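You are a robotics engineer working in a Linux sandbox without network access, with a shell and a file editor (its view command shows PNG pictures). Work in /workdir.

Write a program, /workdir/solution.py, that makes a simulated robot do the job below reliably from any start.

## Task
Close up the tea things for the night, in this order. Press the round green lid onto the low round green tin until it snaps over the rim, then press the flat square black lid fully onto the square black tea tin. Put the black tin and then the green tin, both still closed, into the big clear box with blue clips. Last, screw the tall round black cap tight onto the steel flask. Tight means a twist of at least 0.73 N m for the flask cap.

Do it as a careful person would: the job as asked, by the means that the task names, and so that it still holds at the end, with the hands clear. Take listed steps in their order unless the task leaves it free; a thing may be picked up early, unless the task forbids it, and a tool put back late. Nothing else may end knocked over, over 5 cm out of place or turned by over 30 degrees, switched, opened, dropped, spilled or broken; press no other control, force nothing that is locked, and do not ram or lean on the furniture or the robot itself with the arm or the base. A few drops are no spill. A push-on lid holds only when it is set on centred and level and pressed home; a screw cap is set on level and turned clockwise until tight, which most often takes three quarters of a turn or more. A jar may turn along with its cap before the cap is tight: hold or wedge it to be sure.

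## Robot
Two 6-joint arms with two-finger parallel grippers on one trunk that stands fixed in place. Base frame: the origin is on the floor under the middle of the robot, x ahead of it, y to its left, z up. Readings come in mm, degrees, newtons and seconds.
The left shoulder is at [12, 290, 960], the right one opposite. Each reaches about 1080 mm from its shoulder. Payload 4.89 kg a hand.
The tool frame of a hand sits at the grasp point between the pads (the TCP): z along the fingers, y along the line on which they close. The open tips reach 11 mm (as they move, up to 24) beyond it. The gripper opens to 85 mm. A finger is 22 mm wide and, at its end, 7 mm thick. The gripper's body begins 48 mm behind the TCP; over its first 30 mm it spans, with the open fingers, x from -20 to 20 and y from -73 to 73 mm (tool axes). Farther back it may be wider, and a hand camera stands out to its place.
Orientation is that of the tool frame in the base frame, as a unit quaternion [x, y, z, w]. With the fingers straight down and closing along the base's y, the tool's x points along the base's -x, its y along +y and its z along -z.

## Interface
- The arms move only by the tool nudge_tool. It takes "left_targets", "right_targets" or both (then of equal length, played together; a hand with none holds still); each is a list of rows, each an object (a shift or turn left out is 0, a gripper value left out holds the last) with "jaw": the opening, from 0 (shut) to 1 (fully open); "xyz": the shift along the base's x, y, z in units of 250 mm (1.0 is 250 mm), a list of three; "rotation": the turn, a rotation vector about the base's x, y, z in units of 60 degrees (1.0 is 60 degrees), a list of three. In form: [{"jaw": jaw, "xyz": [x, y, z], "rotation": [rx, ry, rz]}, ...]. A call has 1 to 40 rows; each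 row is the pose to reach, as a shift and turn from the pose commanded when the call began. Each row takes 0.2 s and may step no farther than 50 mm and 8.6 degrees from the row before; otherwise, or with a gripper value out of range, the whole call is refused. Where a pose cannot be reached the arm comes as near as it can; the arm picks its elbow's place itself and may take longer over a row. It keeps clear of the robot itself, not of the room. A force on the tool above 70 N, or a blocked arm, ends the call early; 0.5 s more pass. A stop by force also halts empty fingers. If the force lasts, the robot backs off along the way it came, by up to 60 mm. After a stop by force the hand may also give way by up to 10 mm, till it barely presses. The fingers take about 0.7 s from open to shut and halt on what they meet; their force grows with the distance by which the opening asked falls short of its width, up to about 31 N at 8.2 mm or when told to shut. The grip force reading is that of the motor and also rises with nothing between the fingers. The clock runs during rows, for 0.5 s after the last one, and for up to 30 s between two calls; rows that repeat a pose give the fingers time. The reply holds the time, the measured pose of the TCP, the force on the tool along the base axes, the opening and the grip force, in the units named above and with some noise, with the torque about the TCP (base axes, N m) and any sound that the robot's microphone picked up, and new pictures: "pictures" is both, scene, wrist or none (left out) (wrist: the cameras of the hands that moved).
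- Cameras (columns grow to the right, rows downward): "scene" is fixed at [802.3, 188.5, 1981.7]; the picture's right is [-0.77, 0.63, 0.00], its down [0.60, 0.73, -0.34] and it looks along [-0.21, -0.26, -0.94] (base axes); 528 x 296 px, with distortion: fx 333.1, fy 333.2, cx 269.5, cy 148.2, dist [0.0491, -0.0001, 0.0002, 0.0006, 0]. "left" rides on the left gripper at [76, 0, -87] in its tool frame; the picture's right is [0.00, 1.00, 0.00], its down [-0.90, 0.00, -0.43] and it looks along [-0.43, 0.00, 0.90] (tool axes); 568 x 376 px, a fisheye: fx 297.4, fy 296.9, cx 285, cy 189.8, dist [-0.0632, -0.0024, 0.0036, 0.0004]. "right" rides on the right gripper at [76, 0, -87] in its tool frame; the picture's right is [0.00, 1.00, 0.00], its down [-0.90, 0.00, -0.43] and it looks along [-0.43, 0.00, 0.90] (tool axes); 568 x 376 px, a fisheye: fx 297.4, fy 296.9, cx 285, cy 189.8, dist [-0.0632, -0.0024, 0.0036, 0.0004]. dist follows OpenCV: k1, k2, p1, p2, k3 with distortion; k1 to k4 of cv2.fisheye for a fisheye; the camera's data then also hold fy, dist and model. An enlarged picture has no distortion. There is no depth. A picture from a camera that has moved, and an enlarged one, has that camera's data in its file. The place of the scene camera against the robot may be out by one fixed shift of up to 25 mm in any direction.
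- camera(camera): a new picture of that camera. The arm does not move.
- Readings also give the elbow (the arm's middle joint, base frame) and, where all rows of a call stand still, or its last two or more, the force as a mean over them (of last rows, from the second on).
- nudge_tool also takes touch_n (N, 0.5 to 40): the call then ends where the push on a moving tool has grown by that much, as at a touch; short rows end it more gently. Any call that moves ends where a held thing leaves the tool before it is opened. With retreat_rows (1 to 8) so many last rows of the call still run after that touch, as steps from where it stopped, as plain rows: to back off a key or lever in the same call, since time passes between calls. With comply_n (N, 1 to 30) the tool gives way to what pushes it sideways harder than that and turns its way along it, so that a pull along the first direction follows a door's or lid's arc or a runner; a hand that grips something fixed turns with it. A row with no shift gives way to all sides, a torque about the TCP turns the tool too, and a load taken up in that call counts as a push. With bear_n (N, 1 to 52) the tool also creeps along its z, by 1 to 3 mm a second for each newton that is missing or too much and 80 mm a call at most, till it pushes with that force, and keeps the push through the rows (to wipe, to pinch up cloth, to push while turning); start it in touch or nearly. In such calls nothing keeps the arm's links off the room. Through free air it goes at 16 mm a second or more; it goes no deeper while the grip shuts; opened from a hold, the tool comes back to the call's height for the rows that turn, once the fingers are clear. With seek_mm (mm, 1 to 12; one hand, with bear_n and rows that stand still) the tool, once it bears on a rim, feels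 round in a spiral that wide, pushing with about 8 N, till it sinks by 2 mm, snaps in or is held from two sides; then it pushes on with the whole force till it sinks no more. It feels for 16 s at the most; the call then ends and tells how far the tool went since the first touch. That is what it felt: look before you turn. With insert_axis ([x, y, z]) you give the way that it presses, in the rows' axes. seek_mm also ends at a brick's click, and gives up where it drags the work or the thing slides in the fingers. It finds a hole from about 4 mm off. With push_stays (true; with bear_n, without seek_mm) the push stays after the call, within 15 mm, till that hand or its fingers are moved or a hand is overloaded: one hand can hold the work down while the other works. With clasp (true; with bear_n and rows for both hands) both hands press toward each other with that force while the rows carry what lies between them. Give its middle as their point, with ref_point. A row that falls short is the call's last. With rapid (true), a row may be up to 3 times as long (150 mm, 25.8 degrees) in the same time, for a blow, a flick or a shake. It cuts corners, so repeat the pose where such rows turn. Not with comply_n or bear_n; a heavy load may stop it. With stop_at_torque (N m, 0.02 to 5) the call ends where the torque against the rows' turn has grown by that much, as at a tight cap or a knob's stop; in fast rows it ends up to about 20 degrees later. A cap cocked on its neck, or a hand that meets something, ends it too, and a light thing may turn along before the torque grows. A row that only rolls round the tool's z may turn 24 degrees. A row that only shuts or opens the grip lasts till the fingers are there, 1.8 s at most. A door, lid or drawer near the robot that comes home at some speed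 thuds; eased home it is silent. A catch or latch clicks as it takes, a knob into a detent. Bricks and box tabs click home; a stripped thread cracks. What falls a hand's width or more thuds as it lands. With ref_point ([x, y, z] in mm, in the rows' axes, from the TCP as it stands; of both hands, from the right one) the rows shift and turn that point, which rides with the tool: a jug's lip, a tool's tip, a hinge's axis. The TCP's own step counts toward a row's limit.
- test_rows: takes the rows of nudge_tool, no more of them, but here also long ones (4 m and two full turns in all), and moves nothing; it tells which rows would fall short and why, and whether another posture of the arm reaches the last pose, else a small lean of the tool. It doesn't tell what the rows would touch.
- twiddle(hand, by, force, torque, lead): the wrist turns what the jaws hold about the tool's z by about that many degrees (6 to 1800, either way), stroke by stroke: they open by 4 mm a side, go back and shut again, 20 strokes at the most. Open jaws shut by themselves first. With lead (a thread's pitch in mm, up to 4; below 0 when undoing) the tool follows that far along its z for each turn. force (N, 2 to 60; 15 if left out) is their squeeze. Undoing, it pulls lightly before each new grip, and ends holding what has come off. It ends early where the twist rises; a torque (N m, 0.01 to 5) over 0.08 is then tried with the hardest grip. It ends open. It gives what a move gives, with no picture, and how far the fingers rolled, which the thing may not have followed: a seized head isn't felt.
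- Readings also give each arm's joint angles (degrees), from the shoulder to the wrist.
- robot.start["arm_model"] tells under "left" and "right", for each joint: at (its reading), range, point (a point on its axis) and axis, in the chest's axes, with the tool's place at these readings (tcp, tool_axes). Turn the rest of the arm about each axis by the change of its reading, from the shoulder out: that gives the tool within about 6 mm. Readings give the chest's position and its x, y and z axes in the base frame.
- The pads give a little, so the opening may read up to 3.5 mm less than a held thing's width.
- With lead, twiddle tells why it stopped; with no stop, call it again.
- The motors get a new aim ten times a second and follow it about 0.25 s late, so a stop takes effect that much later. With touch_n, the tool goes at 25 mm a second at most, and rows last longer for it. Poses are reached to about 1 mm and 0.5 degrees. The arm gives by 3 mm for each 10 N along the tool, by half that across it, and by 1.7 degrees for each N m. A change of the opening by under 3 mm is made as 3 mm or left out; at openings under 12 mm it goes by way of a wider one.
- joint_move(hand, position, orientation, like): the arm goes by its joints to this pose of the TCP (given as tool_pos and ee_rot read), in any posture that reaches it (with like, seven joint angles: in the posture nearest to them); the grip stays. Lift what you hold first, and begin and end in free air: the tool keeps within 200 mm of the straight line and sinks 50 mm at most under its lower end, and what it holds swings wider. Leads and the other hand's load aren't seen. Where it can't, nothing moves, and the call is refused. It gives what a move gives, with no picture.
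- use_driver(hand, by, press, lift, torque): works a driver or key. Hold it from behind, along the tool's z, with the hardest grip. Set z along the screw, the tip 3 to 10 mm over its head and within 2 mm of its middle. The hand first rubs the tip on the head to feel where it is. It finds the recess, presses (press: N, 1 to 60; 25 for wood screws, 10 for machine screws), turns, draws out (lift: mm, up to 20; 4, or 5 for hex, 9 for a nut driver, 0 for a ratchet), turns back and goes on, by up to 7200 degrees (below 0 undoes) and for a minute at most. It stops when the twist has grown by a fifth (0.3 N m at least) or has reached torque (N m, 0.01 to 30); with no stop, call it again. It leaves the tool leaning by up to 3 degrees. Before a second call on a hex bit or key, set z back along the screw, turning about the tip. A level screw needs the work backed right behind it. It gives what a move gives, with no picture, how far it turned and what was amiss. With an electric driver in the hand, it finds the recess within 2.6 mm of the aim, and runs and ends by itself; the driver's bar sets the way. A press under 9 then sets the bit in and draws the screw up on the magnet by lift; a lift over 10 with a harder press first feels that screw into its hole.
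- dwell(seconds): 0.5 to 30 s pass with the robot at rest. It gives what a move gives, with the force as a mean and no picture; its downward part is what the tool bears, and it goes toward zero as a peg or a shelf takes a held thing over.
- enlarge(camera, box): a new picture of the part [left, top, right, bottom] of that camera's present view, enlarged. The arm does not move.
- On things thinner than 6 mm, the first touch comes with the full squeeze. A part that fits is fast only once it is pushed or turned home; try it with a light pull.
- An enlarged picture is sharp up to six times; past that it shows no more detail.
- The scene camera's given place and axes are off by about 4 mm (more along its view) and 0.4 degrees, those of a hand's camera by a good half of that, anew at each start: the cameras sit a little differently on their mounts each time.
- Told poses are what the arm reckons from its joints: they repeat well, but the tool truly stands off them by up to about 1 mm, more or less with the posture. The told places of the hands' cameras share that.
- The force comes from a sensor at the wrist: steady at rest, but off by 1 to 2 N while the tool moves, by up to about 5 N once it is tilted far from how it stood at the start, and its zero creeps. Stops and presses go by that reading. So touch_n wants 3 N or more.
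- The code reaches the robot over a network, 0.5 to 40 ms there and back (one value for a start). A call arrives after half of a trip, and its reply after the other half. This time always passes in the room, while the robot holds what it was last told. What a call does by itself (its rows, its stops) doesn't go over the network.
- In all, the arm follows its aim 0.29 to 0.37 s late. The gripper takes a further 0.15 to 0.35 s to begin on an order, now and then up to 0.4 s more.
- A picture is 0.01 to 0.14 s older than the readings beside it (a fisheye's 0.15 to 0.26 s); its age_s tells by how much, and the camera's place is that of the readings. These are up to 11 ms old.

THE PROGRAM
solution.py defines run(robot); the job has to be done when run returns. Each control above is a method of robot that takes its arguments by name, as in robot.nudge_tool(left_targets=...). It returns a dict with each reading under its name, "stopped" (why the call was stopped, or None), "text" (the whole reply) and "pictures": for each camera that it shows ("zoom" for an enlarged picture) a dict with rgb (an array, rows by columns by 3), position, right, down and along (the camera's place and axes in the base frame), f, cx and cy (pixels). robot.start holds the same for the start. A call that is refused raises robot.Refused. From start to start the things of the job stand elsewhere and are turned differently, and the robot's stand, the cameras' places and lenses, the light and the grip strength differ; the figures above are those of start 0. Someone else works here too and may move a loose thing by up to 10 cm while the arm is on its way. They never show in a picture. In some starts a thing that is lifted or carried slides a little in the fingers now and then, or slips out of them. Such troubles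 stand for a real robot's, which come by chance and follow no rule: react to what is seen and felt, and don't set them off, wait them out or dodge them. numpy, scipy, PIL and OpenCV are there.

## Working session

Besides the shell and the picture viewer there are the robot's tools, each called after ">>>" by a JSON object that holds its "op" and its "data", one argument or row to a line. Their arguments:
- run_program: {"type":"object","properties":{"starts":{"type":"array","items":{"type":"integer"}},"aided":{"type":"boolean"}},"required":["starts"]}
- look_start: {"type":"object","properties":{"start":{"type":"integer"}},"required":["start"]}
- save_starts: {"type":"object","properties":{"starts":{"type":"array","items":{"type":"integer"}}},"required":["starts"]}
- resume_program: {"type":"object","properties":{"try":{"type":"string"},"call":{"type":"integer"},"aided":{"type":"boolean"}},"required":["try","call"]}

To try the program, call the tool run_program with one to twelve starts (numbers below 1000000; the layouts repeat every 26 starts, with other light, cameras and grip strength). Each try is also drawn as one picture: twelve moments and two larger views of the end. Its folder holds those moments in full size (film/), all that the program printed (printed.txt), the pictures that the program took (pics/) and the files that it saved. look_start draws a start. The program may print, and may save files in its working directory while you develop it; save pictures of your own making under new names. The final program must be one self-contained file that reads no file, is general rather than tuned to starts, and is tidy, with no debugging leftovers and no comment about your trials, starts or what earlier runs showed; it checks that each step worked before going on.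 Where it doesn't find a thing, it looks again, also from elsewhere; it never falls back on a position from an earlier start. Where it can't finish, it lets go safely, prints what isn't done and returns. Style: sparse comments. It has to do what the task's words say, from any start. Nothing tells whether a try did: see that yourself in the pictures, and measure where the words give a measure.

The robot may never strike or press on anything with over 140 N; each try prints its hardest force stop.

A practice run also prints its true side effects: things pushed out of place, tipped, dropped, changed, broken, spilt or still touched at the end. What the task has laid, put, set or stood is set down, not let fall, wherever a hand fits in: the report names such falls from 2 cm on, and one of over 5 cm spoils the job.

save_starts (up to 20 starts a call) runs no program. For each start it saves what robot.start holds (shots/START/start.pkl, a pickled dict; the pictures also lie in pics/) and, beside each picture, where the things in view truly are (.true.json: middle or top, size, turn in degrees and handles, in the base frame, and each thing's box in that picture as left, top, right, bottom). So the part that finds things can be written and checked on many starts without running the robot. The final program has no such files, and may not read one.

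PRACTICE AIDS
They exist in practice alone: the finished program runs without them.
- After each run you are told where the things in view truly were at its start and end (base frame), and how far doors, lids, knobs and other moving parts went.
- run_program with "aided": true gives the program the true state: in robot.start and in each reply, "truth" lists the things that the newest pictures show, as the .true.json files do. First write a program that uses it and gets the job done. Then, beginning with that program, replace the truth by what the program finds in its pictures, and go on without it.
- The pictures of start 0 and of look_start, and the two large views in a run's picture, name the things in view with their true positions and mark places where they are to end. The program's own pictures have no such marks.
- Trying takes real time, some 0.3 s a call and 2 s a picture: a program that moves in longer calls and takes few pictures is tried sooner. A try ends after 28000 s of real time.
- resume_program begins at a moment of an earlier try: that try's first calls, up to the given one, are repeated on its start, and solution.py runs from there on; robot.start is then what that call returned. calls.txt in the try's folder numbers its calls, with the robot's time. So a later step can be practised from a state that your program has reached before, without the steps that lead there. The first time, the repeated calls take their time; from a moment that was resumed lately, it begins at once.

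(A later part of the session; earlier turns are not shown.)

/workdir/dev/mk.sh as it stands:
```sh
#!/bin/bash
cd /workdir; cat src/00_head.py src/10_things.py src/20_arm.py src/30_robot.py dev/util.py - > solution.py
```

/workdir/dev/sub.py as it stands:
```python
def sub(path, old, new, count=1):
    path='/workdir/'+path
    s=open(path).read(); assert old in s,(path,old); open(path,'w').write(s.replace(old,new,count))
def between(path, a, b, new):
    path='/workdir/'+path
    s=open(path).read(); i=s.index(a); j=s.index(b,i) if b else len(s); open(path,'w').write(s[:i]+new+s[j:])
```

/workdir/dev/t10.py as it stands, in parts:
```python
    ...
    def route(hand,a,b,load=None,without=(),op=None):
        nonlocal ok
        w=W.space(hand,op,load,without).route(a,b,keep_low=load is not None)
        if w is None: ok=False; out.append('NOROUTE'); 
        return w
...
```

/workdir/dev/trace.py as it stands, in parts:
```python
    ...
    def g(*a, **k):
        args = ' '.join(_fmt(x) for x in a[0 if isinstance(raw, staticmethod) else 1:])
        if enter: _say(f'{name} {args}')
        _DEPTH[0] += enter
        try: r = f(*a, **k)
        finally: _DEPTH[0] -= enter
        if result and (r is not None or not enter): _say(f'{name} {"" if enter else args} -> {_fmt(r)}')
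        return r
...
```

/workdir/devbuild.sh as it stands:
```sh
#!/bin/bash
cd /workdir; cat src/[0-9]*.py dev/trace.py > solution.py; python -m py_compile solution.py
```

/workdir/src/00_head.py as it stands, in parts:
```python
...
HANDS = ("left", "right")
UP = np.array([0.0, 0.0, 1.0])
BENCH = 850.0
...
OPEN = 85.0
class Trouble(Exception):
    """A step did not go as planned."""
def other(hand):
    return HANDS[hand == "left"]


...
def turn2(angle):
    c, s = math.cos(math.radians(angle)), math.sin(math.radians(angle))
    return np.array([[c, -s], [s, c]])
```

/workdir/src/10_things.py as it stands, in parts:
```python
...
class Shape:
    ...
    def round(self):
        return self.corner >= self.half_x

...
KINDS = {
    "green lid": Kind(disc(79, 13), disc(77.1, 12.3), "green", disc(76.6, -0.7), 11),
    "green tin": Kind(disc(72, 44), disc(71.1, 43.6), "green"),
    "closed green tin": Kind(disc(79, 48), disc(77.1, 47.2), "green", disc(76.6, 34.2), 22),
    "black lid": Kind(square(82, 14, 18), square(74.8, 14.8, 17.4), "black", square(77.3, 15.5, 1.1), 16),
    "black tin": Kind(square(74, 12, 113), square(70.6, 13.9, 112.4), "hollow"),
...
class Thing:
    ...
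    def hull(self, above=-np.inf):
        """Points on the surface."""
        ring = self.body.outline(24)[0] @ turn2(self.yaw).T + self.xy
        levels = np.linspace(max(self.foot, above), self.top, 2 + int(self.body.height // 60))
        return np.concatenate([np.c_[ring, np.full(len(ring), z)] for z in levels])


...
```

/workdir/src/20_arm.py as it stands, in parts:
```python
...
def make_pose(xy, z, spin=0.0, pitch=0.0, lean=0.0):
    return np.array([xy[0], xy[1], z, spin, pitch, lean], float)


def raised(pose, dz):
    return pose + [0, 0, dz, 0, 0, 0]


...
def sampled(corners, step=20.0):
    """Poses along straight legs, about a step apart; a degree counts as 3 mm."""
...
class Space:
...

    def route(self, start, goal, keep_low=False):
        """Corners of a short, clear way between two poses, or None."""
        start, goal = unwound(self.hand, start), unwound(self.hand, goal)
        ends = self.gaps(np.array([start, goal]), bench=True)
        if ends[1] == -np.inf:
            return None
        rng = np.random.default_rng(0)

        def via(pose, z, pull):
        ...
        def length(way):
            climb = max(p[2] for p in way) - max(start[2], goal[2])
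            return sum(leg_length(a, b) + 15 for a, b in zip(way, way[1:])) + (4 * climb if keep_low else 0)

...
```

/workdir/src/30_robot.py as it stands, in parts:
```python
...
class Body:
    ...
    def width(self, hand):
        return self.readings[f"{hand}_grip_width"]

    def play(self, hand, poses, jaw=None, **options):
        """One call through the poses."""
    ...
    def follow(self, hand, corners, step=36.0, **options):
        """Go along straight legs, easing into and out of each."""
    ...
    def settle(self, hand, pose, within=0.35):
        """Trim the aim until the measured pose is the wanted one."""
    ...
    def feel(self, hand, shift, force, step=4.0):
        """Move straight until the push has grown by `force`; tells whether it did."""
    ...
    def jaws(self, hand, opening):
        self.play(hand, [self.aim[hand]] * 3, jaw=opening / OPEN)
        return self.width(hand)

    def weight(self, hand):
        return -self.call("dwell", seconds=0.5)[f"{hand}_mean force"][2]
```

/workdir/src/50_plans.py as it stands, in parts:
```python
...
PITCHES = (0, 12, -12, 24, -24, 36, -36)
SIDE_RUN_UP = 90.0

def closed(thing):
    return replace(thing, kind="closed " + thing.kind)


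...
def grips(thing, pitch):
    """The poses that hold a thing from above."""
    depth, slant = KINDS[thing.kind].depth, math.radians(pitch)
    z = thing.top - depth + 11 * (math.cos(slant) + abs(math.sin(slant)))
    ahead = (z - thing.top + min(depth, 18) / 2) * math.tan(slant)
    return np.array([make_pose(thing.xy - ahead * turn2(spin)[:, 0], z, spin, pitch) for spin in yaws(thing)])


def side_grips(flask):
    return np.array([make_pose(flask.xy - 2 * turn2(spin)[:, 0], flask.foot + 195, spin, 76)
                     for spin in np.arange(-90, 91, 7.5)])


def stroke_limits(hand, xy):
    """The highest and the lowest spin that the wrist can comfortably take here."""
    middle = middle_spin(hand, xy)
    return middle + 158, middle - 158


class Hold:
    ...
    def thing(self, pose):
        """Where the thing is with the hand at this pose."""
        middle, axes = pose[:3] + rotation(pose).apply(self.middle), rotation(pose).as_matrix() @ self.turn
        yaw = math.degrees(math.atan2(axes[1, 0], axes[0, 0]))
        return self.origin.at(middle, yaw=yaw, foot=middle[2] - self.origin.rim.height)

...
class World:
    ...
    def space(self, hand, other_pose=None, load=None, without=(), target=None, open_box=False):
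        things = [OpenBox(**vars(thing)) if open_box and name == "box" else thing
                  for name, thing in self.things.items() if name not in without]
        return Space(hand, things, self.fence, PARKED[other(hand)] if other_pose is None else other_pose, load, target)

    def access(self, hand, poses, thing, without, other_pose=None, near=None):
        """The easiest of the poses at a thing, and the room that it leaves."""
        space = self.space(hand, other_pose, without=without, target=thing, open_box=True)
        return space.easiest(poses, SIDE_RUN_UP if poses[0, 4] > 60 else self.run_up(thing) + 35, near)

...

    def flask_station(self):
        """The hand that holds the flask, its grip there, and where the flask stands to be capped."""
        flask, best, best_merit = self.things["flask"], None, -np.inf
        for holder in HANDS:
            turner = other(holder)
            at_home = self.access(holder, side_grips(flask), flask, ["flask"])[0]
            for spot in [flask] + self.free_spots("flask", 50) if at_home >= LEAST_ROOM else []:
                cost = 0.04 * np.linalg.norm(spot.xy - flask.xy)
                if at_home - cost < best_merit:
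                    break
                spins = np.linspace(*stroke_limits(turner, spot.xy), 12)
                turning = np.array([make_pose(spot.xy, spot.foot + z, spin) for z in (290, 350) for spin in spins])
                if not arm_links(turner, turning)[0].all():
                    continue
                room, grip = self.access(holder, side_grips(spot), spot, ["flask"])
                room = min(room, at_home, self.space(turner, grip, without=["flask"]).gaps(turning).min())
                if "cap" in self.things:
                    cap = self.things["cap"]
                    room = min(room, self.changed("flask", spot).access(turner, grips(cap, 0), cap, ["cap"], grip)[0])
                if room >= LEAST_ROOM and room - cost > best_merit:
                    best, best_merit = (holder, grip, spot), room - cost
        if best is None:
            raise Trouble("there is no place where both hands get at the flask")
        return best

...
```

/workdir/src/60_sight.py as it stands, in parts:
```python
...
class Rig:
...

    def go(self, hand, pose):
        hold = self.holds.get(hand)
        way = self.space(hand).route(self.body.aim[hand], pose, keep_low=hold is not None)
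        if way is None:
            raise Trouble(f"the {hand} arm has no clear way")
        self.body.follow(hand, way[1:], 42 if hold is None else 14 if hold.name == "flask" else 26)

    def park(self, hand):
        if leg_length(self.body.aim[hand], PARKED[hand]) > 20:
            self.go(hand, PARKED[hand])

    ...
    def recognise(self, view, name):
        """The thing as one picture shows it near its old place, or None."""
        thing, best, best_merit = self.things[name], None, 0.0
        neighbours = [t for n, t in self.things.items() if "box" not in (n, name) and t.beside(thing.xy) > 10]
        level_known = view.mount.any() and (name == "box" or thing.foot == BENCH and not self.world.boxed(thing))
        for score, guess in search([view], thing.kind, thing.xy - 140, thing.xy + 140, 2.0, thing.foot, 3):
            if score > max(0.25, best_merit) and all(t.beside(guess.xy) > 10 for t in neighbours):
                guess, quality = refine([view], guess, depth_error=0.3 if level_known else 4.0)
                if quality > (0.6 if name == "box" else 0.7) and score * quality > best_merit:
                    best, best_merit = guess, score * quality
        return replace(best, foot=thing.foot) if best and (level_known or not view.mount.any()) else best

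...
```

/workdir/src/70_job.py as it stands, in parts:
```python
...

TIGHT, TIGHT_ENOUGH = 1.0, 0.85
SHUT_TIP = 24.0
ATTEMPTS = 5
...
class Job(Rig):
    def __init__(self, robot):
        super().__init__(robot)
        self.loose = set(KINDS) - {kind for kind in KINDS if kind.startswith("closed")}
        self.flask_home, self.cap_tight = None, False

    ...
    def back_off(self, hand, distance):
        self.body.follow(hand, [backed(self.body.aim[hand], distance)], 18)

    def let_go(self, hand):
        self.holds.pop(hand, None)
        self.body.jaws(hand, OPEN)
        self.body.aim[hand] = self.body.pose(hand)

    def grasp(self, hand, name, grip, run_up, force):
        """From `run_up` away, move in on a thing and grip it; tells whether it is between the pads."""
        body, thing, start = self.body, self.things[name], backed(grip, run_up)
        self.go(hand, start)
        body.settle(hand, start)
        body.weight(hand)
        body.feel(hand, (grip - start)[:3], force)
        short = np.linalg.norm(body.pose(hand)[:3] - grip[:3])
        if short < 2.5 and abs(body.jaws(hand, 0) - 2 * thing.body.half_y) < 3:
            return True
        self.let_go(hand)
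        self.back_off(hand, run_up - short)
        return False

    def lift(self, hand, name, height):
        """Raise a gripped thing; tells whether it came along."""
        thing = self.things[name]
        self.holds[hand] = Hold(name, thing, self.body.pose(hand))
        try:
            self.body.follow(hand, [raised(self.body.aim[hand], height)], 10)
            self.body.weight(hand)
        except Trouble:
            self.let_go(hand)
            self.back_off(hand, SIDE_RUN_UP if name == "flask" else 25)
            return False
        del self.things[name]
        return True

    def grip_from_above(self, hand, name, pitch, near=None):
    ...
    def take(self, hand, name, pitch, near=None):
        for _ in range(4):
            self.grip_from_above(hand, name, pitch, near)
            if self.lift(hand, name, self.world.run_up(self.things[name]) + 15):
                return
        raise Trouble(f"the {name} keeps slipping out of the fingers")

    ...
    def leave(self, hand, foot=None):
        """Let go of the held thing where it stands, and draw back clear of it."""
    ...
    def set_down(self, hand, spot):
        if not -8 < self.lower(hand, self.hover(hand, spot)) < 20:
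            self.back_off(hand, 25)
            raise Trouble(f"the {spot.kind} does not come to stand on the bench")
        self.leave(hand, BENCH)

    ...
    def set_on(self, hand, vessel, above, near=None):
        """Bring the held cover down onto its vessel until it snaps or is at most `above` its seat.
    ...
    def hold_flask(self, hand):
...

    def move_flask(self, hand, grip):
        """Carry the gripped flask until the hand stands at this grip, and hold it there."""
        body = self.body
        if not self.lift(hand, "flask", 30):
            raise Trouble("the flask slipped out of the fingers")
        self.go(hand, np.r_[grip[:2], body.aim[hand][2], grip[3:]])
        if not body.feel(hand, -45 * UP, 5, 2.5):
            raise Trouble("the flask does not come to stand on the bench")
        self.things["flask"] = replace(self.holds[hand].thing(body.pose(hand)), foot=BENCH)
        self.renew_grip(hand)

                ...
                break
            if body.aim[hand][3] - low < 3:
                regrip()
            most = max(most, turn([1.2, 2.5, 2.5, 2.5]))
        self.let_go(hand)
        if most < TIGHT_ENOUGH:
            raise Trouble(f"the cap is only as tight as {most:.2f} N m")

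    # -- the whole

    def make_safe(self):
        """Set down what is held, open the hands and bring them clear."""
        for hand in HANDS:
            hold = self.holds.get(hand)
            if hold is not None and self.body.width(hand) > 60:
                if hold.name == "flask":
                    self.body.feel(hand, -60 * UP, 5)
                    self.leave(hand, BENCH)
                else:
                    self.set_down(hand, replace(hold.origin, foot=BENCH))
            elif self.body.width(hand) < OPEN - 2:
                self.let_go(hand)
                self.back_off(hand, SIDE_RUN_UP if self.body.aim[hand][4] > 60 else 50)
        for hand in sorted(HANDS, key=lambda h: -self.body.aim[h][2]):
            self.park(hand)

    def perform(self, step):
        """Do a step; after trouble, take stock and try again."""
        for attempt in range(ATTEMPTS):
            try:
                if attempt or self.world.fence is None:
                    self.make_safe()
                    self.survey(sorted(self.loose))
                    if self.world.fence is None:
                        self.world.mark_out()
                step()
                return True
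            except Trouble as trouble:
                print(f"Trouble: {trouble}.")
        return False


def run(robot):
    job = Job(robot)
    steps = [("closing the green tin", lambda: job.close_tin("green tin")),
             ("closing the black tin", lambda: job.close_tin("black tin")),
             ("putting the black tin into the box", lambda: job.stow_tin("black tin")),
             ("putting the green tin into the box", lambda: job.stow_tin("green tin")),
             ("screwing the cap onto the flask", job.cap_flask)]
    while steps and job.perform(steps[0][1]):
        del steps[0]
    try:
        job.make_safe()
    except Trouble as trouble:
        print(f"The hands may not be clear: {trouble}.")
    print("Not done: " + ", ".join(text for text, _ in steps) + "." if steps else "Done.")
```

```bash
cd /workdir && for r in 005 006 007 008 009; do echo "== $r"; tail -32 runs/${r}_*/printed.txt | cut -c1-200; done | head -170
```

```text
== 005
way left [[319.0, 221.0, 1341.0, -0.0, 0.0, 0.0], [330.0, 480.0, 1250.0, 0.0, 0.0, 0.0]]
way right [[385.0, -47.0, 1241.0, 0.0, -0.0, -0.0], [760.0, -250.0, 1120.0, -0.0, 0.0, 0.0]]
box []
way right [[760.0, -250.0, 1120.0, -0.0, 0.0, 0.0], [830.0, -250.0, 1050.0, 90.0, 0.0, 0.0]]
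box []
way right [[830.0, -250.0, 1050.0, 90.0, 0.0, 0.0], [700.0, -20.0, 960.0, 0.0, 0.0, 0.0]]
cap []
way right [[700.0, -20.0, 960.0, 0.0, 0.0, 0.0], [700.0, -20.0, 960.0, 80.0, 0.0, 0.0]]
cap []
74.8
cap [('flask cap', [700.0, -20.0, 913.0], -90.0, 0)]
way right [[700.0, -20.0, 920.0, 80.0, 0.0, 0.0], [700.0, -20.0, 970.0, 80.0, 0.0, 0.0], [480.0, -300.0, 1100.0, 0.0, 0.0, 0.0]]
way left [[330.0, 480.0, 1250.0, 0.0, 0.0, 0.0], [743.0, 185.0, 1180.0, 0.0, 0.0, 0.0]]
mouth []
way left [[743.0, 185.0, 1180.0, 0.0, 0.0, 0.0], [743.0, 185.0, 1180.0, -90.0, 0.0, 0.0]]
mouth []
way left [[743.0, 185.0, 1180.0, -90.0, 0.0, 0.0], [662.0, 223.0, 1135.0, -25.0, 76.0, 0.0], [662.0, 223.0, 1045.0, -25.0, 76.0, 0.0]]
pre []
t: 46.0 | tool_pos: [741.0, 185.6, 1045.3] | ee_rot: [0.171, 0.77, -0.133, 0.601] | ft_force: [-0.3, 2.3, -1.4] | moment: [-0.21, -0.17, -0.28] | grip_width: 85.2 | finger_force: 0.1 | joint angles: [
77.5
t: 51.6 | tool_pos: [741.4, 185.4, 1059.7] | ee_rot: [0.171, 0.77, -0.133, 0.601] | ft_force: [-0.4, 1.9, -2.0] | mean force: [-0.41, 1.92, -1.92] | moment: [-0.22, -0.23, -0.24] | grip_width: 77.5 | 
lift [('steel flask', [743.0, 185.0, 991.0], 64.0, 0)]
way left [[741.0, 186.0, 1060.0, -25.0, 76.0, 0.0], [718.0, 11.0, 1060.0, -37.0, 76.0, 0.0]]
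t: 56.0 | tool_pos: [718.2, 10.7, 1058.9] | ee_rot: [0.25, 0.746, -0.196, 0.585] | ft_force: [0.0, 2.8, -4.7] | moment: [-0.2, -0.14, -0.29] | grip_width: 77.5 | finger_force: 28.0 | joint angles: [15
set [('steel flask', [720.0, 9.0, 990.0], 52.0, 0)]
way right [[480.0, -300.0, 1100.0, 0.0, 0.0, 0.0], [660.0, -30.0, 1195.0, 100.0, 0.0, 0.0]]
over [('steel flask', [720.0, 10.0, 990.0], 52.0, 0), ('flask cap', [660.0, -31.0, 1186.0], -74.0, 0)]
== 006
     L [-0.26, -0.3, -0.33] [-2.4, 1.3, -7.1] []
1 64 t: 68.2 | tool_pos: [719.5, 10.0, 1144.5] | ee_rot: [-0.533, 0.846, 0.0, -0.002] | ft_force: [1.9, 1.2, 5.3] | mean force: [1.75, 0.7, 4.77] | moment: [-0.1, 0.17, 0.08] | grip_width: 74.8 | fing
     L [-0.26, -0.34, -0.32] [-2.5, 1.2, -7.6] []
2 46 t: 69.8 | tool_pos: [719.7, 9.7, 1144.3] | ee_rot: [-0.392, 0.92, 0.0, -0.002] | ft_force: [3.0, 0.7, 5.4] | mean force: [2.79, 0.6, 4.6] | moment: [0.03, 0.23, 0.05] | grip_width: 74.8 | finger_
     L [-0.24, -0.25, -0.24] [-3.2, 1.3, -7.7] []
turn [('steel flask', [719.0, 9.0, 990.0], 51.0, 0), ('flask cap', [719.0, 9.0, 1136.0], -130.0, 0)]
3 28 t: 71.4 | tool_pos: [720.3, 9.5, 1144.0] | ee_rot: [-0.243, 0.97, 0.001, -0.002] | ft_force: [2.3, 0.4, 3.6] | mean force: [2.38, 0.38, 3.74] | moment: [-0.05, 0.2, 0.08] | grip_width: 74.8 | fin
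     L [-0.24, -0.32, -0.29] [-2.1, 1.7, -7.6] []
4 10 t: 73.0 | tool_pos: [720.3, 9.3, 1143.8] | ee_rot: [-0.091, 0.996, 0.001, -0.001] | ft_force: [1.6, -0.4, 5.6] | mean force: [2.27, -0.42, 5.47] | moment: [0.05, 0.09, 0.09] | grip_width: 74.8 | 
     L [-0.27, -0.34, -0.35] [-2.4, 2.8, -8.2] []
5 -8 t: 74.6 | tool_pos: [720.2, 9.4, 1143.6] | ee_rot: [0.069, 0.998, 0.001, -0.001] | ft_force: [3.2, -1.3, 3.9] | mean force: [2.62, -0.55, 4.65] | moment: [0.01, 0.31, 0.09] | grip_width: 74.8 | f
     L [-0.31, -0.52, -0.32] [-2.2, 3.4, -7.1] []
turn [('steel flask', [719.0, 10.0, 990.0], 51.0, 0), ('flask cap', [719.0, 10.0, 1135.0], 176.0, 0)]
6 -26 t: 76.2 | tool_pos: [720.1, 9.4, 1143.5] | ee_rot: [0.223, 0.975, 0.0, 0.001] | ft_force: [1.7, -2.3, 3.7] | mean force: [1.41, -1.87, 4.19] | moment: [0.03, 0.1, 0.08] | grip_width: 74.8 | fing
     L [-0.31, -0.27, -0.35] [-1.2, 4.4, -7.2] []
7 -44 t: 77.7 | tool_pos: [720.0, 9.4, 1143.4] | ee_rot: [0.374, 0.928, 0.0, 0.001] | ft_force: [0.0, -3.1, 3.7] | mean force: [0.46, -2.82, 3.83] | moment: [0.13, -0.01, 0.08] | grip_width: 74.8 | fi
     L [-0.36, -0.19, -0.34] [-0.2, 4.5, -7.1] []
8 -62 t: 79.3 | tool_pos: [720.0, 9.4, 1143.3] | ee_rot: [0.513, 0.858, -0.001, 0.001] | ft_force: [0.2, -2.4, 3.9] | mean force: [0.15, -2.68, 4.23] | moment: [-0.04, 0.11, 0.09] | grip_width: 74.8 |
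     L [-0.36, -0.22, -0.31] [0.4, 5.1, -7.5] []
turn [('steel flask', [720.0, 10.0, 990.0], 51.0, 0), ('flask cap', [719.0, 11.0, 1135.0], 122.0, 0)]
9 -80 t: 80.9 | tool_pos: [719.8, 9.4, 1143.1] | ee_rot: [0.641, 0.767, 0.0, 0.001] | ft_force: [0.1, -2.8, 3.1] | mean force: [-0.17, -3.04, 4.07] | moment: [-0.03, 0.13, 0.08] | grip_width: 74.8 | f
     L [-0.35, -0.14, -0.36] [0.6, 5.7, -6.8] []
10 -98 t: 82.5 | tool_pos: [719.3, 9.0, 1142.8] | ee_rot: [0.753, 0.657, 0.0, 0.002] | ft_force: [-0.7, -3.8, 2.3] | mean force: [-0.62, -3.56, 2.99] | moment: [0.1, 0.11, 0.09] | grip_width: 74.8 | f
     L [-0.35, -0.14, -0.32] [1.2, 5.4, -6.9] []
11 -116 t: 84.1 | tool_pos: [718.9, 9.0, 1142.5] | ee_rot: [0.847, 0.532, 0.001, 0.002] | ft_force: [-1.3, -3.3, 4.7] | mean force: [-1.25, -3.06, 4.23] | moment: [0.02, 0.02, 0.08] | grip_width: 74.8
     L [-0.32, -0.11, -0.35] [0.7, 6.1, -7.1] []
turn [('steel flask', [720.0, 10.0, 990.0], 51.0, 0), ('flask cap', [720.0, 11.0, 1134.0], 68.0, 0)]
12 -134 t: 85.7 | tool_pos: [719.2, 9.1, 1142.3] | ee_rot: [0.92, 0.392, 0.001, 0.002] | ft_force: [-2.2, -3.0, 2.6] | mean force: [-1.97, -2.6, 3.71] | moment: [0.08, 0.1, 0.09] | grip_width: 74.8 | 
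     L [-0.39, -0.13, -0.4] [2.3, 5.7, -7.0] []
13 -151 t: 87.3 | tool_pos: [718.8, 9.3, 1142.2] | ee_rot: [0.969, 0.249, 0.001, 0.001] | ft_force: [-0.9, -3.5, 5.8] | mean force: [-1.74, -3.07, 4.61] | moment: [0.01, 0.24, 0.56] | grip_width: 74.8
     L [-0.37, -0.13, -0.87] [2.4, 6.2, -7.4] []
turn [('steel flask', [720.0, 10.0, 990.0], 51.0, 0), ('flask cap', [720.0, 10.0, 1134.0], 33.0, 0)]
== 007
0 -151.5 [-0.17, 0.23, 0.61] [-3.24, 0.0, 3.8] 74.5 L [-0.2, -0.13, -0.83] None None
Traceback (most recent call last):
  File "solution.py", line 437, in run
    print(i, round(b.pose(h)[3], 1), r['right_moment'], r['right_mean force'], r['right_grip_width'], 'L', r['left_moment'], r.get('heard'), r['stopped'])
                                                        ~^^^^^^^^^^^^^^^^^^^^
KeyError: 'right_mean force'
== 008
74.8 [-0.04, -0.19, 0.01] [-0.15, 0.13, -0.27]
0 -2.7 [-0.08, -0.25, -0.01] [-0.14, -0.31, 1.17] 74.8 L [-0.2, 0.05, -0.21] None None
1 -6.0 [0.14, 0.15, 0.08] [1.3, -0.74, 1.27] 74.8 L [-0.35, -0.31, -0.3] None None
turn [('steel flask', [720.0, 9.0, 990.0], 52.0, 0), ('flask cap', [719.0, 10.0, 1134.0], 47.0, 0)]
2 -8.9 [0.06, -0.07, 0.01] [0.16, -0.69, 0.98] 74.8 L [-0.27, -0.07, -0.26] None None
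3 -11.5 [-0.02, -0.23, 0.16] [-0.34, -0.64, 0.85] 74.8 L [-0.2, 0.06, -0.4] None None
turn [('steel flask', [720.0, 9.0, 990.0], 51.0, 0), ('flask cap', [720.0, 10.0, 1134.0], 41.0, 0)]
4 -14.4 [0.11, 0.22, 0.42] [-0.32, -1.14, 0.22] 74.8 L [-0.43, -0.42, -0.7] None None
5 -16.9 [-0.16, 0.01, 0.56] [0.88, -2.48, 2.39] 74.8 L [-0.34, -0.03, -0.8] None None
turn [('steel flask', [719.0, 9.0, 990.0], 51.0, 0), ('flask cap', [719.0, 10.0, 1134.0], 36.0, 0)]
6 -19.9 [0.0, -0.13, 0.68] [0.16, -2.85, 1.01] 74.8 L [-0.37, -0.01, -0.86] None None
7 -22.6 [0.15, 0.02, 0.82] [-0.82, -2.46, 0.58] 74.8 L [-0.45, -0.13, -1.07] None None
turn [('steel flask', [719.0, 9.0, 990.0], 50.0, 0), ('flask cap', [719.0, 10.0, 1134.0], 30.0, 0)]
8 -26.1 [-0.03, 0.16, 0.66] [-0.63, -0.74, 0.32] 74.8 L [-0.35, -0.1, -0.96] None None
9 -29.4 [0.12, 0.2, 0.44] [-0.88, -0.51, 0.81] 74.8 L [-0.33, -0.12, -0.69] None None
turn [('steel flask', [718.0, 10.0, 990.0], 45.0, 0), ('flask cap', [719.0, 10.0, 1134.0], 23.0, 0)]
10 -32.0 [0.04, 0.17, 0.38] [-2.97, 0.07, 0.3] 74.8 L [-0.33, -0.17, -0.63] None None
11 -35.6 [0.15, 0.06, 0.36] [-2.42, 0.37, 0.57] 74.8 L [-0.23, -0.16, -0.57] None None
turn [('steel flask', [718.0, 11.0, 990.0], 39.0, 0), ('flask cap', [719.0, 11.0, 1134.0], 17.0, 0)]
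12 -37.3 [-0.07, 0.09, 0.96] [-3.8, -0.31, 0.5] 74.8 L [-0.34, -0.15, -1.26] None None
13 -40.2 [0.15, 0.25, 1.01] [-3.41, -0.07, 0.48] 74.8 L [-0.29, -0.21, -1.33] None None
turn [('steel flask', [717.0, 11.0, 990.0], 37.0, 0), ('flask cap', [718.0, 10.0, 1134.0], 12.0, 0)]
14 -43.0 [-0.01, 0.17, 1.2] [-3.45, -0.9, 0.69] 74.8 L [-0.32, -0.24, -1.48] None None
15 -45.8 [0.09, 0.22, 1.23] [-3.77, 0.22, 1.08] 74.8 L [-0.3, -0.23, -1.5] None None
turn [('steel flask', [717.0, 11.0, 990.0], 36.0, 1), ('flask cap', [718.0, 10.0, 1134.0], 7.0, 1)]
== 009
t: 49.2 | tool_pos: [740.9, 185.5, 1045.3] | ee_rot: [0.171, 0.769, -0.133, 0.601] | ft_force: [-0.5, 2.0, -1.7] | mean force: [-0.68, 2.22, -1.48] | moment: [-0.23, -0.22, -0.24] | grip_width: 77.5 |
0 [741.0, 185.4, 1051.9] [-0.26, -0.32, -0.27] [-0.64, 2.11, -1.85] 77.5 None
lift [('steel flask', [743.0, 185.0, 990.0], 64.0, 0)]
1 [741.3, 185.4, 1056.3] [-0.19, -0.2, -0.22] [-1.05, 1.9, -5.72] 77.5 None
lift [('steel flask', [744.0, 185.0, 994.0], 64.0, 0)]
2 [741.2, 185.5, 1063.7] [-0.24, -0.25, -0.26] [-0.4, 1.84, -6.03] 77.5 None
lift [('steel flask', [744.0, 185.0, 1002.0], 64.0, 0)]
3 [741.1, 185.3, 1069.4] [-0.21, -0.21, -0.22] [-0.26, 1.84, -5.81] 77.5 None
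lift [('steel flask', [743.0, 185.0, 1007.0], 64.0, 0)]
4 [740.8, 185.6, 1075.5] [-0.27, -0.22, -0.29] [-0.75, 2.37, -6.14] 77.5 None
lift [('steel flask', [743.0, 185.0, 1013.0], 64.0, 0)]
5 [741.3, 185.4, 1081.1] [-0.25, -0.27, -0.25] [-0.44, 2.02, -6.37] 77.5 None
lift [('steel flask', [744.0, 185.0, 1019.0], 64.0, 0)]
6 [741.6, 186.3, 1087.5] [-0.24, -0.26, -0.27] [-0.71, 2.15, -6.03] 77.5 None
lift [('steel flask', [744.0, 186.0, 1025.0], 64.0, 0)]
7 [741.2, 186.2, 1093.4] [-0.19, -0.22, -0.19] [-0.8, 1.47, -5.83] 77.5 None
lift [('steel flask', [743.0, 186.0, 1031.0], 64.0, 0)]
t: 67.5 | tool_pos: [741.2, 186.2, 1093.3] | ee_rot: [0.172, 0.77, -0.133, 0.6] | ft_force: [-1.0, 1.6, -5.8] | mean force: [-0.82, 1.44, -5.9] | moment: [-0.18, -0.22, -0.18] | grip_width: 77.5 | fin
lift [('steel flask', [743.0, 186.0, 1031.0], 64.0, 0)]
```

```bash
cd /workdir/dev && cat > e1.py <<'EOF'
from sub import *
sub('src/20_arm.py', "def route(self, start, goal, keep_low=False):", "def route(self, start, goal, climb_cost=0.0):")
sub('src/20_arm.py', "+ (4 * climb if keep_low else 0)", "+ climb_cost * climb")
between('src/60_sight.py', "    def go(self, hand, pose):", "    def park(", '''    def way(self, hand, pose, climb_cost):
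        way = self.space(hand).route(self.body.aim[hand], pose, climb_cost)
        if way is None:
            raise Trouble(f"the {hand} arm has no clear way")
        return way

    def go(self, hand, pose):
        climb_cost, step = (4, 26) if hand in self.holds else (0, 42)
        self.body.follow(hand, self.way(hand, pose, climb_cost)[1:], step)

''')
sub('src/60_sight.py', """                    best, best_merit = guess, score * quality
        return replace""", """                    best, best_merit = replace(guess, yaw=thing.yaw) if thing.body.round else guess, score * quality
        return replace""")
sub('src/50_plans.py', "def flask_station(self):", "def flask_station(self, holders):")
sub('src/50_plans.py', "for holder in HANDS:\n            turner", "for holder in holders:\n            turner")
sub('src/70_job.py', "        body.weight(hand)\n        body.feel(hand, (grip", "        body.feel(hand, (grip")
sub('src/70_job.py', "            self.body.weight(hand)\n        except", "        except")
sub('src/70_job.py', "self.flask_home, self.cap_tight = None, False", "self.flask_home, self.flask_hand = None, None")
sub('src/70_job.py', "TIGHT, TIGHT_ENOUGH = 1.0, 0.85\n", "TIGHT, TIGHT_ENOUGH = 0.95, 0.83\nFLASK_BORNE = 2.8\n")
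between('src/70_job.py', "    def move_flask(self", "    # -- the whole", '''    def carry_flask(self, hand, grip):
        """Carry the gripped flask just above the bench, in short legs, until the hand is over this grip
        or no longer bears its weight, and stand it. Tells whether it hung free all the way."""
        body = self.body
        empty = body.weight(hand)
        if not self.lift(hand, "flask", 18):
            return False
        legs = list(sampled(self.way(hand, np.r_[grip[:2], body.aim[hand][2], grip[3:]], 40), 22)[1:])
        while (hanging := body.weight(hand) - empty > FLASK_BORNE) and legs:
            body.follow(hand, [legs.pop(0)], 14)
        if hanging and not body.feel(hand, -30 * UP, 4, 2.0):
            raise Trouble("the flask does not come to stand on the bench")
        if hanging:
            self.things["flask"] = replace(self.holds[hand].thing(body.pose(hand)), foot=BENCH)
            self.renew_grip(hand)
        else:
            self.leave(hand, BENCH)
        return hanging

    def renew_grip(self, hand):
        """Let the flask settle, and grip it again at the usual height."""
        self.let_go(hand)
        aim = self.body.aim[hand]
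        self.body.follow(hand, [np.r_[aim[:2], BENCH + FLASK_GRIP, aim[3:]]], 10)
        if abs(self.body.jaws(hand, 0) - 2 * self.things["flask"].body.half_y) > 3:
            raise Trouble("the flask is not between the pads")

    def move_flask(self, hand, spot, choose_grip):
        """Bring the flask to a spot, and end up holding it there."""
        for _ in range(10):
            if self.body.width(hand) > OPEN - 2:
                self.hold_flask(hand)
            if np.linalg.norm(spot.xy - self.things["flask"].xy) < 10 or self.carry_flask(hand, choose_grip()):
                return
        raise Trouble("the flask keeps slipping in the fingers")

    def cap_flask(self):
        holder = self.flask_hand = self.world.flask_station(HANDS)[0]
        turner = other(holder)
        self.park(turner)
        self.hold_flask(holder)
        self.flask_home = self.flask_home or self.things["flask"]
        _, grip, spot = self.world.flask_station([holder])
        self.move_flask(holder, spot, lambda: grip)
        wound = make_pose(spot.xy, 0, stroke_limits(turner, spot.xy)[0])
        if "cap" in self.things:
            self.take(turner, "cap", 0, wound)
            self.set_on(turner, "flask", 8, wound)
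        else:
            self.grip_from_above(turner, "flask", 0, wound)
        self.tighten(turner)
        self.back_off(turner, 45)

    def tighten(self, hand):
        """Turn the gripped cap clockwise, stroke by stroke, until it is tight."""
        body = self.body
        axis = self.holds[hand].thing(body.pose(hand)).xy if hand in self.holds else body.pose(hand)[:2]
        high, low = stroke_limits(hand, axis)
        idle = body.readings[f"{hand}_moment"][2]

        def turn(angles, **options):
            at = body.aim[hand]
            poses = [np.r_[axis + turn2(-a) @ (at[:2] - axis), at[2], at[3] - a, at[4:]] for a in angles]
            return body.play(hand, poses, **options)

        def make_room(angle):
            if body.aim[hand][3] - low < angle:
                self.let_go(hand)
                pose = make_pose(axis, grips(self.things["flask"], 0)[0, 2], high)
                body.follow(hand, [pose])
                body.settle(hand, pose)
                if abs(body.jaws(hand, 0) - 2 * KINDS["cap"].body.half_y) > 3:
                    raise Trouble("the cap is not between the pads")

        def binds():
            angles = np.arange(4, min(body.aim[hand][3] - low, 100), 4)
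            return turn(angles, bear_n=5, stop_at_torque=0.25)["stopped"]

        if hand in self.holds:
            start = body.aim[hand][3]
            if binds():
                turn(np.arange(-4, body.aim[hand][3] - start - 12, -4))
                self.back_off(hand, 35)
                raise Trouble("the cap binds before it is down")
            del self.holds[hand]
            self.things["flask"] = closed(self.things["flask"])
            self.loose.discard("cap")
        for _ in range(10):
            make_room(25)
            if binds():
                break
        most, twists = 0.0, 0
        while most < TIGHT and twists < 26:
            make_room(3)
            most, twists = max(most, turn([1.5, 3, 3])[f"{hand}_moment"][2] - idle), twists + 1
        self.let_go(hand)
        if most < TIGHT_ENOUGH:
            self.back_off(hand, 45)
            raise Trouble(f"the cap is only as tight as {most:.2f} N m")

    def put_flask_back(self):
        hand, home = self.flask_hand, replace(self.flask_home, kind="closed flask")

        def unturning_grip():
            spin = self.body.aim[hand][3] + home.yaw - self.things["flask"].yaw
            poses = side_grips(home)
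            return self.access(hand, poses[np.argsort(np.abs(poses[:, 3] - spin))[:5]], home, ["flask"])

        self.park(other(hand))
        if np.linalg.norm(home.xy - self.things["flask"].xy) > 15:
            if self.body.width(hand) < OPEN - 2:
                self.renew_grip(hand)
            self.move_flask(hand, home, unturning_grip)
        if self.body.width(hand) < OPEN - 2:
            self.let_go(hand)
            self.back_off(hand, SIDE_RUN_UP)

''')
between('src/70_job.py', "    def make_safe(self):", "    def perform(", '''    def make_safe(self):
        """Set down what is held, open the hands and bring them clear, the higher hand first."""
        for hand in sorted(HANDS, key=lambda h: -self.body.aim[h][2] - 500 * (h in self.holds)):
            hold = self.holds.get(hand)
            if hold is not None and self.body.width(hand) > 60:
                if hold.name == "flask":
                    self.body.feel(hand, -100 * UP, 4, 2.5)
                    self.leave(hand, BENCH)
                else:
                    self.set_down(hand, replace(hold.origin, foot=BENCH))
            elif self.body.width(hand) < OPEN - 2:
                self.let_go(hand)
                self.back_off(hand, SIDE_RUN_UP if self.body.aim[hand][4] > 60 else 50)
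            self.park(hand)

''')
sub('src/70_job.py', """             ("screwing the cap onto the flask", job.cap_flask)]""", """             ("screwing the cap onto the flask", job.cap_flask),
             ("putting the flask back", job.put_flask_back)]""")
sub('src/50_plans.py', "SIDE_RUN_UP = 90.0", "SIDE_RUN_UP, FLASK_GRIP = 90.0, 195.0")
sub('src/50_plans.py', "flask.foot + 195", "flask.foot + FLASK_GRIP")
EOF
python e1.py && cd .. && ./devbuild.sh && cat dev/t10.py dev/load.py
```

```text
from load import *
S=pickle.load(open("/workdir/runs/005_start13/saved.pkl","rb")); FLOOR=Floor([mkview(s,np.array([-0.02,-0.09,0,-1.75,0.45,0])) for s in S[:2]],layout(13)["box"])
def check(L, verbose=True):
    W=World(); W.things=dict(L); W.mark_out(); out=[]; ok=True
    def route(hand,a,b,load=None,without=(),op=None):
        nonlocal ok
        w=W.space(hand,op,load,without).route(a,b,keep_low=load is not None)
        if w is None: ok=False; out.append('NOROUTE'); 
        return w
    def do(name,goal,onto=None):
        nonlocal ok
        room,hand,pitch=W.carry(name,goal,onto)
        if hand is None: return False
        t=W.things[name]; g=W.access(hand,grips(t,pitch),t,[name])[1]
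        v=W.viewpoint(W.space(hand),name,raised(g,60)); route(hand,PARKED[hand],v); route(hand,v,raised(g,KINDS[t.kind].depth+12))
        H=Hold(name,t,g); del W.things[name]; p=W.access(hand,H.placings(goal),goal,[onto],near=g)[1]; at=raised(g,30)
        look=onto or ('box' if goal.foot>BENCH else None)
        if look:
            v=W.viewpoint(W.space(hand,load=H.hull()),look,raised(p,80),loaded=True); route(hand,at,v,H.hull()); at=v
        up=(W.things[look].top-goal.foot if look else 10)+15
        route(hand,at,raised(p,up),H.hull()); W.things[name]=goal
        out.append(f'{hand[0]}{pitch}:{room:.0f}'); return True
    def full(name,goal,onto=None):
        nonlocal ok
        out.append('| '+name)
        if not do(name,goal,onto):
            s=W.relay(name,goal,onto)
            if s is None: ok=False; out.append('NOPLAN'); W.things[name]=goal; return
            do(name,s); out.append(f'({s.x:.0f},{s.y:.0f})'); do(name,goal,onto)
    try:
        for tin in ('green tin','black tin'):
            lid=COVERS[tin]; full(lid,seat(W.things[tin],lid),tin); del W.things[lid]; W.things[tin]=closed(W.things[tin])
        for tin in ('black tin','green tin'):
            off=W.box_spot(tin,FLOOR); full(tin,W.in_box(tin,off)); out.append(str(off))
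        holder,grip,spot=W.flask_station(); f=W.things['flask']
        room,g=W.access(holder,side_grips(f),f,['flask'])
        v=W.viewpoint(W.space(holder),'flask',raised(g,150)); route(holder,PARKED[holder],v); route(holder,v,backed(g,90))
        H=Hold('flask',f,g); w=route(holder,raised(g,30),raised(grip,30),H.hull(),['flask'])
        out.append(f'| flask {holder} {room:.0f} ({f.x:.0f},{f.y:.0f})->({spot.x:.0f},{spot.y:.0f}) spin {g[3]:.0f}->{grip[3]:.0f} look {v[3]:.0f},{v[4]:.0f} climb {max(p[2] for p in w)-g[2] if w else 0:.0f}')
    except Trouble as e: ok=False; out.append(str(e))
    return ok,' '.join(out)
if __name__=='__main__':
    for n in range(20):
        t0=time.time(); ok,s=check(layout(n)); print(n,'' if ok else 'BAD',s,f'{time.time()-t0:.0f}s',flush=True)
import sys, glob, time; sys.path[:0]=['/workdir','/workdir/dev']
from tb import *
exec(''.join(open(f).read() for f in sorted(glob.glob('/workdir/src/[0-9]*.py'))))
np.set_printoptions(precision=2,suppress=True,linewidth=200)
def mkview(s, mount=None, opening=85):
    tag,p,l=s
    return View(p,np.zeros(6) if mount is None else mount, opening)
def layout(n):
    t=tr(n%26); bx,by=t['clip box']['centre'][:2]
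    T=lambda k,n:Thing(k,*t[n]['centre'][:2],t[n]['yaw'])
    return {'green lid':Thing('green lid',bx-196,by+310),'black lid':Thing('black lid',bx-146,by+620),'cap':Thing('cap',bx-46,by+230),
      'green tin':T('green tin','matcha tin'),'black tin':T('black tin','tea tin'),'flask':T('flask','steel flask'),'box':Thing('box',bx+4,by)}
def survey_data(n):
    f=glob.glob(f'/workdir/runs/01[23]_start{n}/saved.pkl')[0]
    return pickle.load(open(f,'rb'))
```

```bash
cd /workdir/dev && cat > e2.py <<'EOF'
from sub import *
between('src/70_job.py', "    def make_safe(self):", "    def perform(", '''    def make_safe(self):
        """Set down what is held, open the hands and bring them clear."""
        for hand in HANDS:
            hold = self.holds.get(hand)
            if hold is not None and self.body.width(hand) > 60:
                if hold.name == "flask":
                    self.body.feel(hand, -100 * UP, 4, 2.5)
                    self.leave(hand, BENCH)
                else:
                    self.set_down(hand, replace(hold.origin, foot=BENCH))
            elif self.body.width(hand) < OPEN - 2:
                self.let_go(hand)
                self.back_off(hand, SIDE_RUN_UP if self.body.aim[hand][4] > 60 else 50)
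        for hand in sorted(HANDS, key=lambda h: -self.body.aim[h][2]):
            self.park(hand)

''')
sub('dev/t10.py', "def route(hand,a,b,load=None,without=(),op=None):", "def route(hand,a,b,load=None,without=(),op=None,cc=4):")
sub('dev/t10.py', "keep_low=load is not None", "cc*(load is not None)")
sub('dev/t10.py', "out.append('NOROUTE')", "out.append(f'NOROUTE{np.round(a).tolist()}{np.round(b).tolist()}')")
sub('dev/t10.py', "raised(p,80),loaded=True)", "raised(p,80),hold=H)")
sub('dev/t10.py', "W.flask_station()", "W.flask_station(HANDS)")
sub('dev/t10.py', "raised(g,30),raised(grip,30),H.hull(),['flask'])", "raised(g,18),raised(grip,18),H.hull(),['flask'],cc=40)")
sub('dev/t10.py', "climb {max(p[2] for p in w)-g[2] if w else 0:.0f}", "climb {max(p[2] for p in w)-g[2] if w else 0:.0f} legs {len(sampled(w,22)) if w else 0}")
EOF
python e2.py && cd .. && ./devbuild.sh && cd dev && timeout 560 python t10.py | cut -c1-330
```

```text
0  | green lid l0:25 | black lid l0:22 | black tin r24:10 [-88.  45.] | green tin r0:12 [  8. -24.] | flask left 21 (939,-90)->(660,-10) spin -23->-23 look 142,-36 climb 18 legs 17 2s
1  | green lid l0:25 | black lid l0:25 | black tin l24:10 [-88.  45.] | green tin r0:12 [  8. -24.] | flask left 21 (837,8)->(630,80) spin -22->-22 look -142,-36 climb 18 legs 11 2s
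2  | green lid l0:25 | black lid l0:25 | black tin l24:10 [-88.  45.] | green tin r0:12 [  8. -24.] | flask left 21 (992,124)->(630,80) spin -8->-22 look 127,-36 climb 18 legs 18 2s
3  | green lid l0:25 | black lid l12:25 | black tin l24:10 [-88.  45.] | green tin r0:12 [  8. -24.] | flask left 21 (994,52)->(630,50) spin -15->-22 look 135,-36 climb 18 legs 18 3s
4  | green lid l0:25 | black lid l0:25 | black tin l0:10 [-88.  45.] | green tin r0:12 [  8. -24.] | flask left 21 (916,-68)->(630,80) spin -23->-22 look 128,-36 climb 18 legs 16 2s
5  | green lid l0:25 | black lid l0:25 | black tin r0:10 [-88.  45.] | green tin r0:12 [  8. -24.] | flask left 21 (982,-71)->(660,20) spin -23->-22 look 128,-48 climb 18 legs 17 3s
6  | green lid l0:25 | black lid l12:25 | black tin l36:10 [-88.  45.] | green tin r0:12 [  8. -24.] | flask left 21 (898,214)->(660,50) spin -7->-23 look 112,-24 climb 18 legs 15 3s
7  | green lid l0:25 | black lid l0:25 | black tin r12:10 [-88.  45.] | green tin r0:12 [  8. -24.] | flask left 21 (917,88)->(660,50) spin -15->-23 look 105,-36 climb 18 legs 13 2s
8  | green lid l0:25 | black lid l24:25 | black tin l24:25 (810,-10) r0:10 [-88.  45.] | green tin r24:8 [  8. -24.] | flask left 21 (928,-121)->(660,-10) spin -22->-23 look 143,-36 climb 18 legs 17 10s
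9  | green lid l0:25 | black lid l0:25 | black tin l0:10 [-88.  45.] | green tin r0:12 [  8. -24.] | flask left 21 (885,27)->(630,80) spin -15->-22 look 105,-36 climb 18 legs 13 2s
10  | green lid l12:25 | black lid l0:25 | black tin l0:10 [-88.  45.] | green tin r0:12 [  8. -24.] | flask left 21 (935,11)->(630,80) spin -15->-22 look 120,-36 climb 18 legs 16 2s
11  | green lid l0:25 | black lid l0:25 | black tin l24:10 [-88.  45.] | green tin r0:12 [  8. -24.] | flask left 21 (873,194)->(630,80) spin -8->-22 look 98,-36 climb 18 legs 14 3s
12  | green lid l0:25 | black lid l0:25 | black tin l12:10 [-88.  45.] | green tin r-24:8 [  8. -24.] | flask left 21 (710,145)->(600,110) spin -15->-15 look -15,0 climb 18 legs 7 2s
13  | green lid l0:25 | black lid l0:25 | black tin l0:25 (630,110) r0:10 [-88.  45.] | green tin r-24:8 [  8. -24.] | flask left 21 (743,185)->(600,110) spin -8->-15 look -8,0 climb 18 legs 9 8s
14  | green lid l0:25 | black lid l0:25 | black tin l12:10 [-88.  45.] | green tin r0:12 [  8. -24.] | flask left 21 (643,230)->(570,140) spin -8->-15 look -8,0 climb 18 legs 7 4s
15  | green lid r0:25 | black lid l0:25 | black tin l24:10 [-88.  45.] | green tin r0:12 [  8. -24.] | flask left 21 (979,9)->(660,50) spin -15->-23 look 135,-36 climb 18 legs 16 3s
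16  | green lid l0:25 | black lid l0:24 | black tin l36:10 [-88.  45.] | green tin r0:12 [  8. -24.] | flask left 21 (1005,234)->(660,50) spin -0->-23 look 135,-36 climb 18 legs 20 2s
17  | green lid l0:25 | black lid l0:25 | black tin l12:10 [-88.  45.] | green tin r0:12 [  8. -24.] | flask left 21 (817,-177)->(750,-100) spin -30->-30 look 105,-36 climb 18 legs 6 2s
18 BAD | green lid l12:25 | black lid l0:12 | black tin NOROUTE[861.0, 120.0, 981.0, -156.0, 0.0, 0.0][660.0, -40.0, 976.0, -66.0, 0.0, 0.0] l0:12 (660,-40) r0:10 [-88.  45.] | green tin r-12:5 [  8. -24.] | flask left 21 (755,59)->(660,50) spin -15->-23 look -15,12 climb 18 legs 6 6s
19  | green lid l12:25 | black lid l0:25 | black tin r0:10 [-88.  45.] | green tin r0:12 [  8. -24.] | flask left 21 (983,-21)->(660,20) spin -15->-22 look 150,-36 climb 18 legs 16 3s
```

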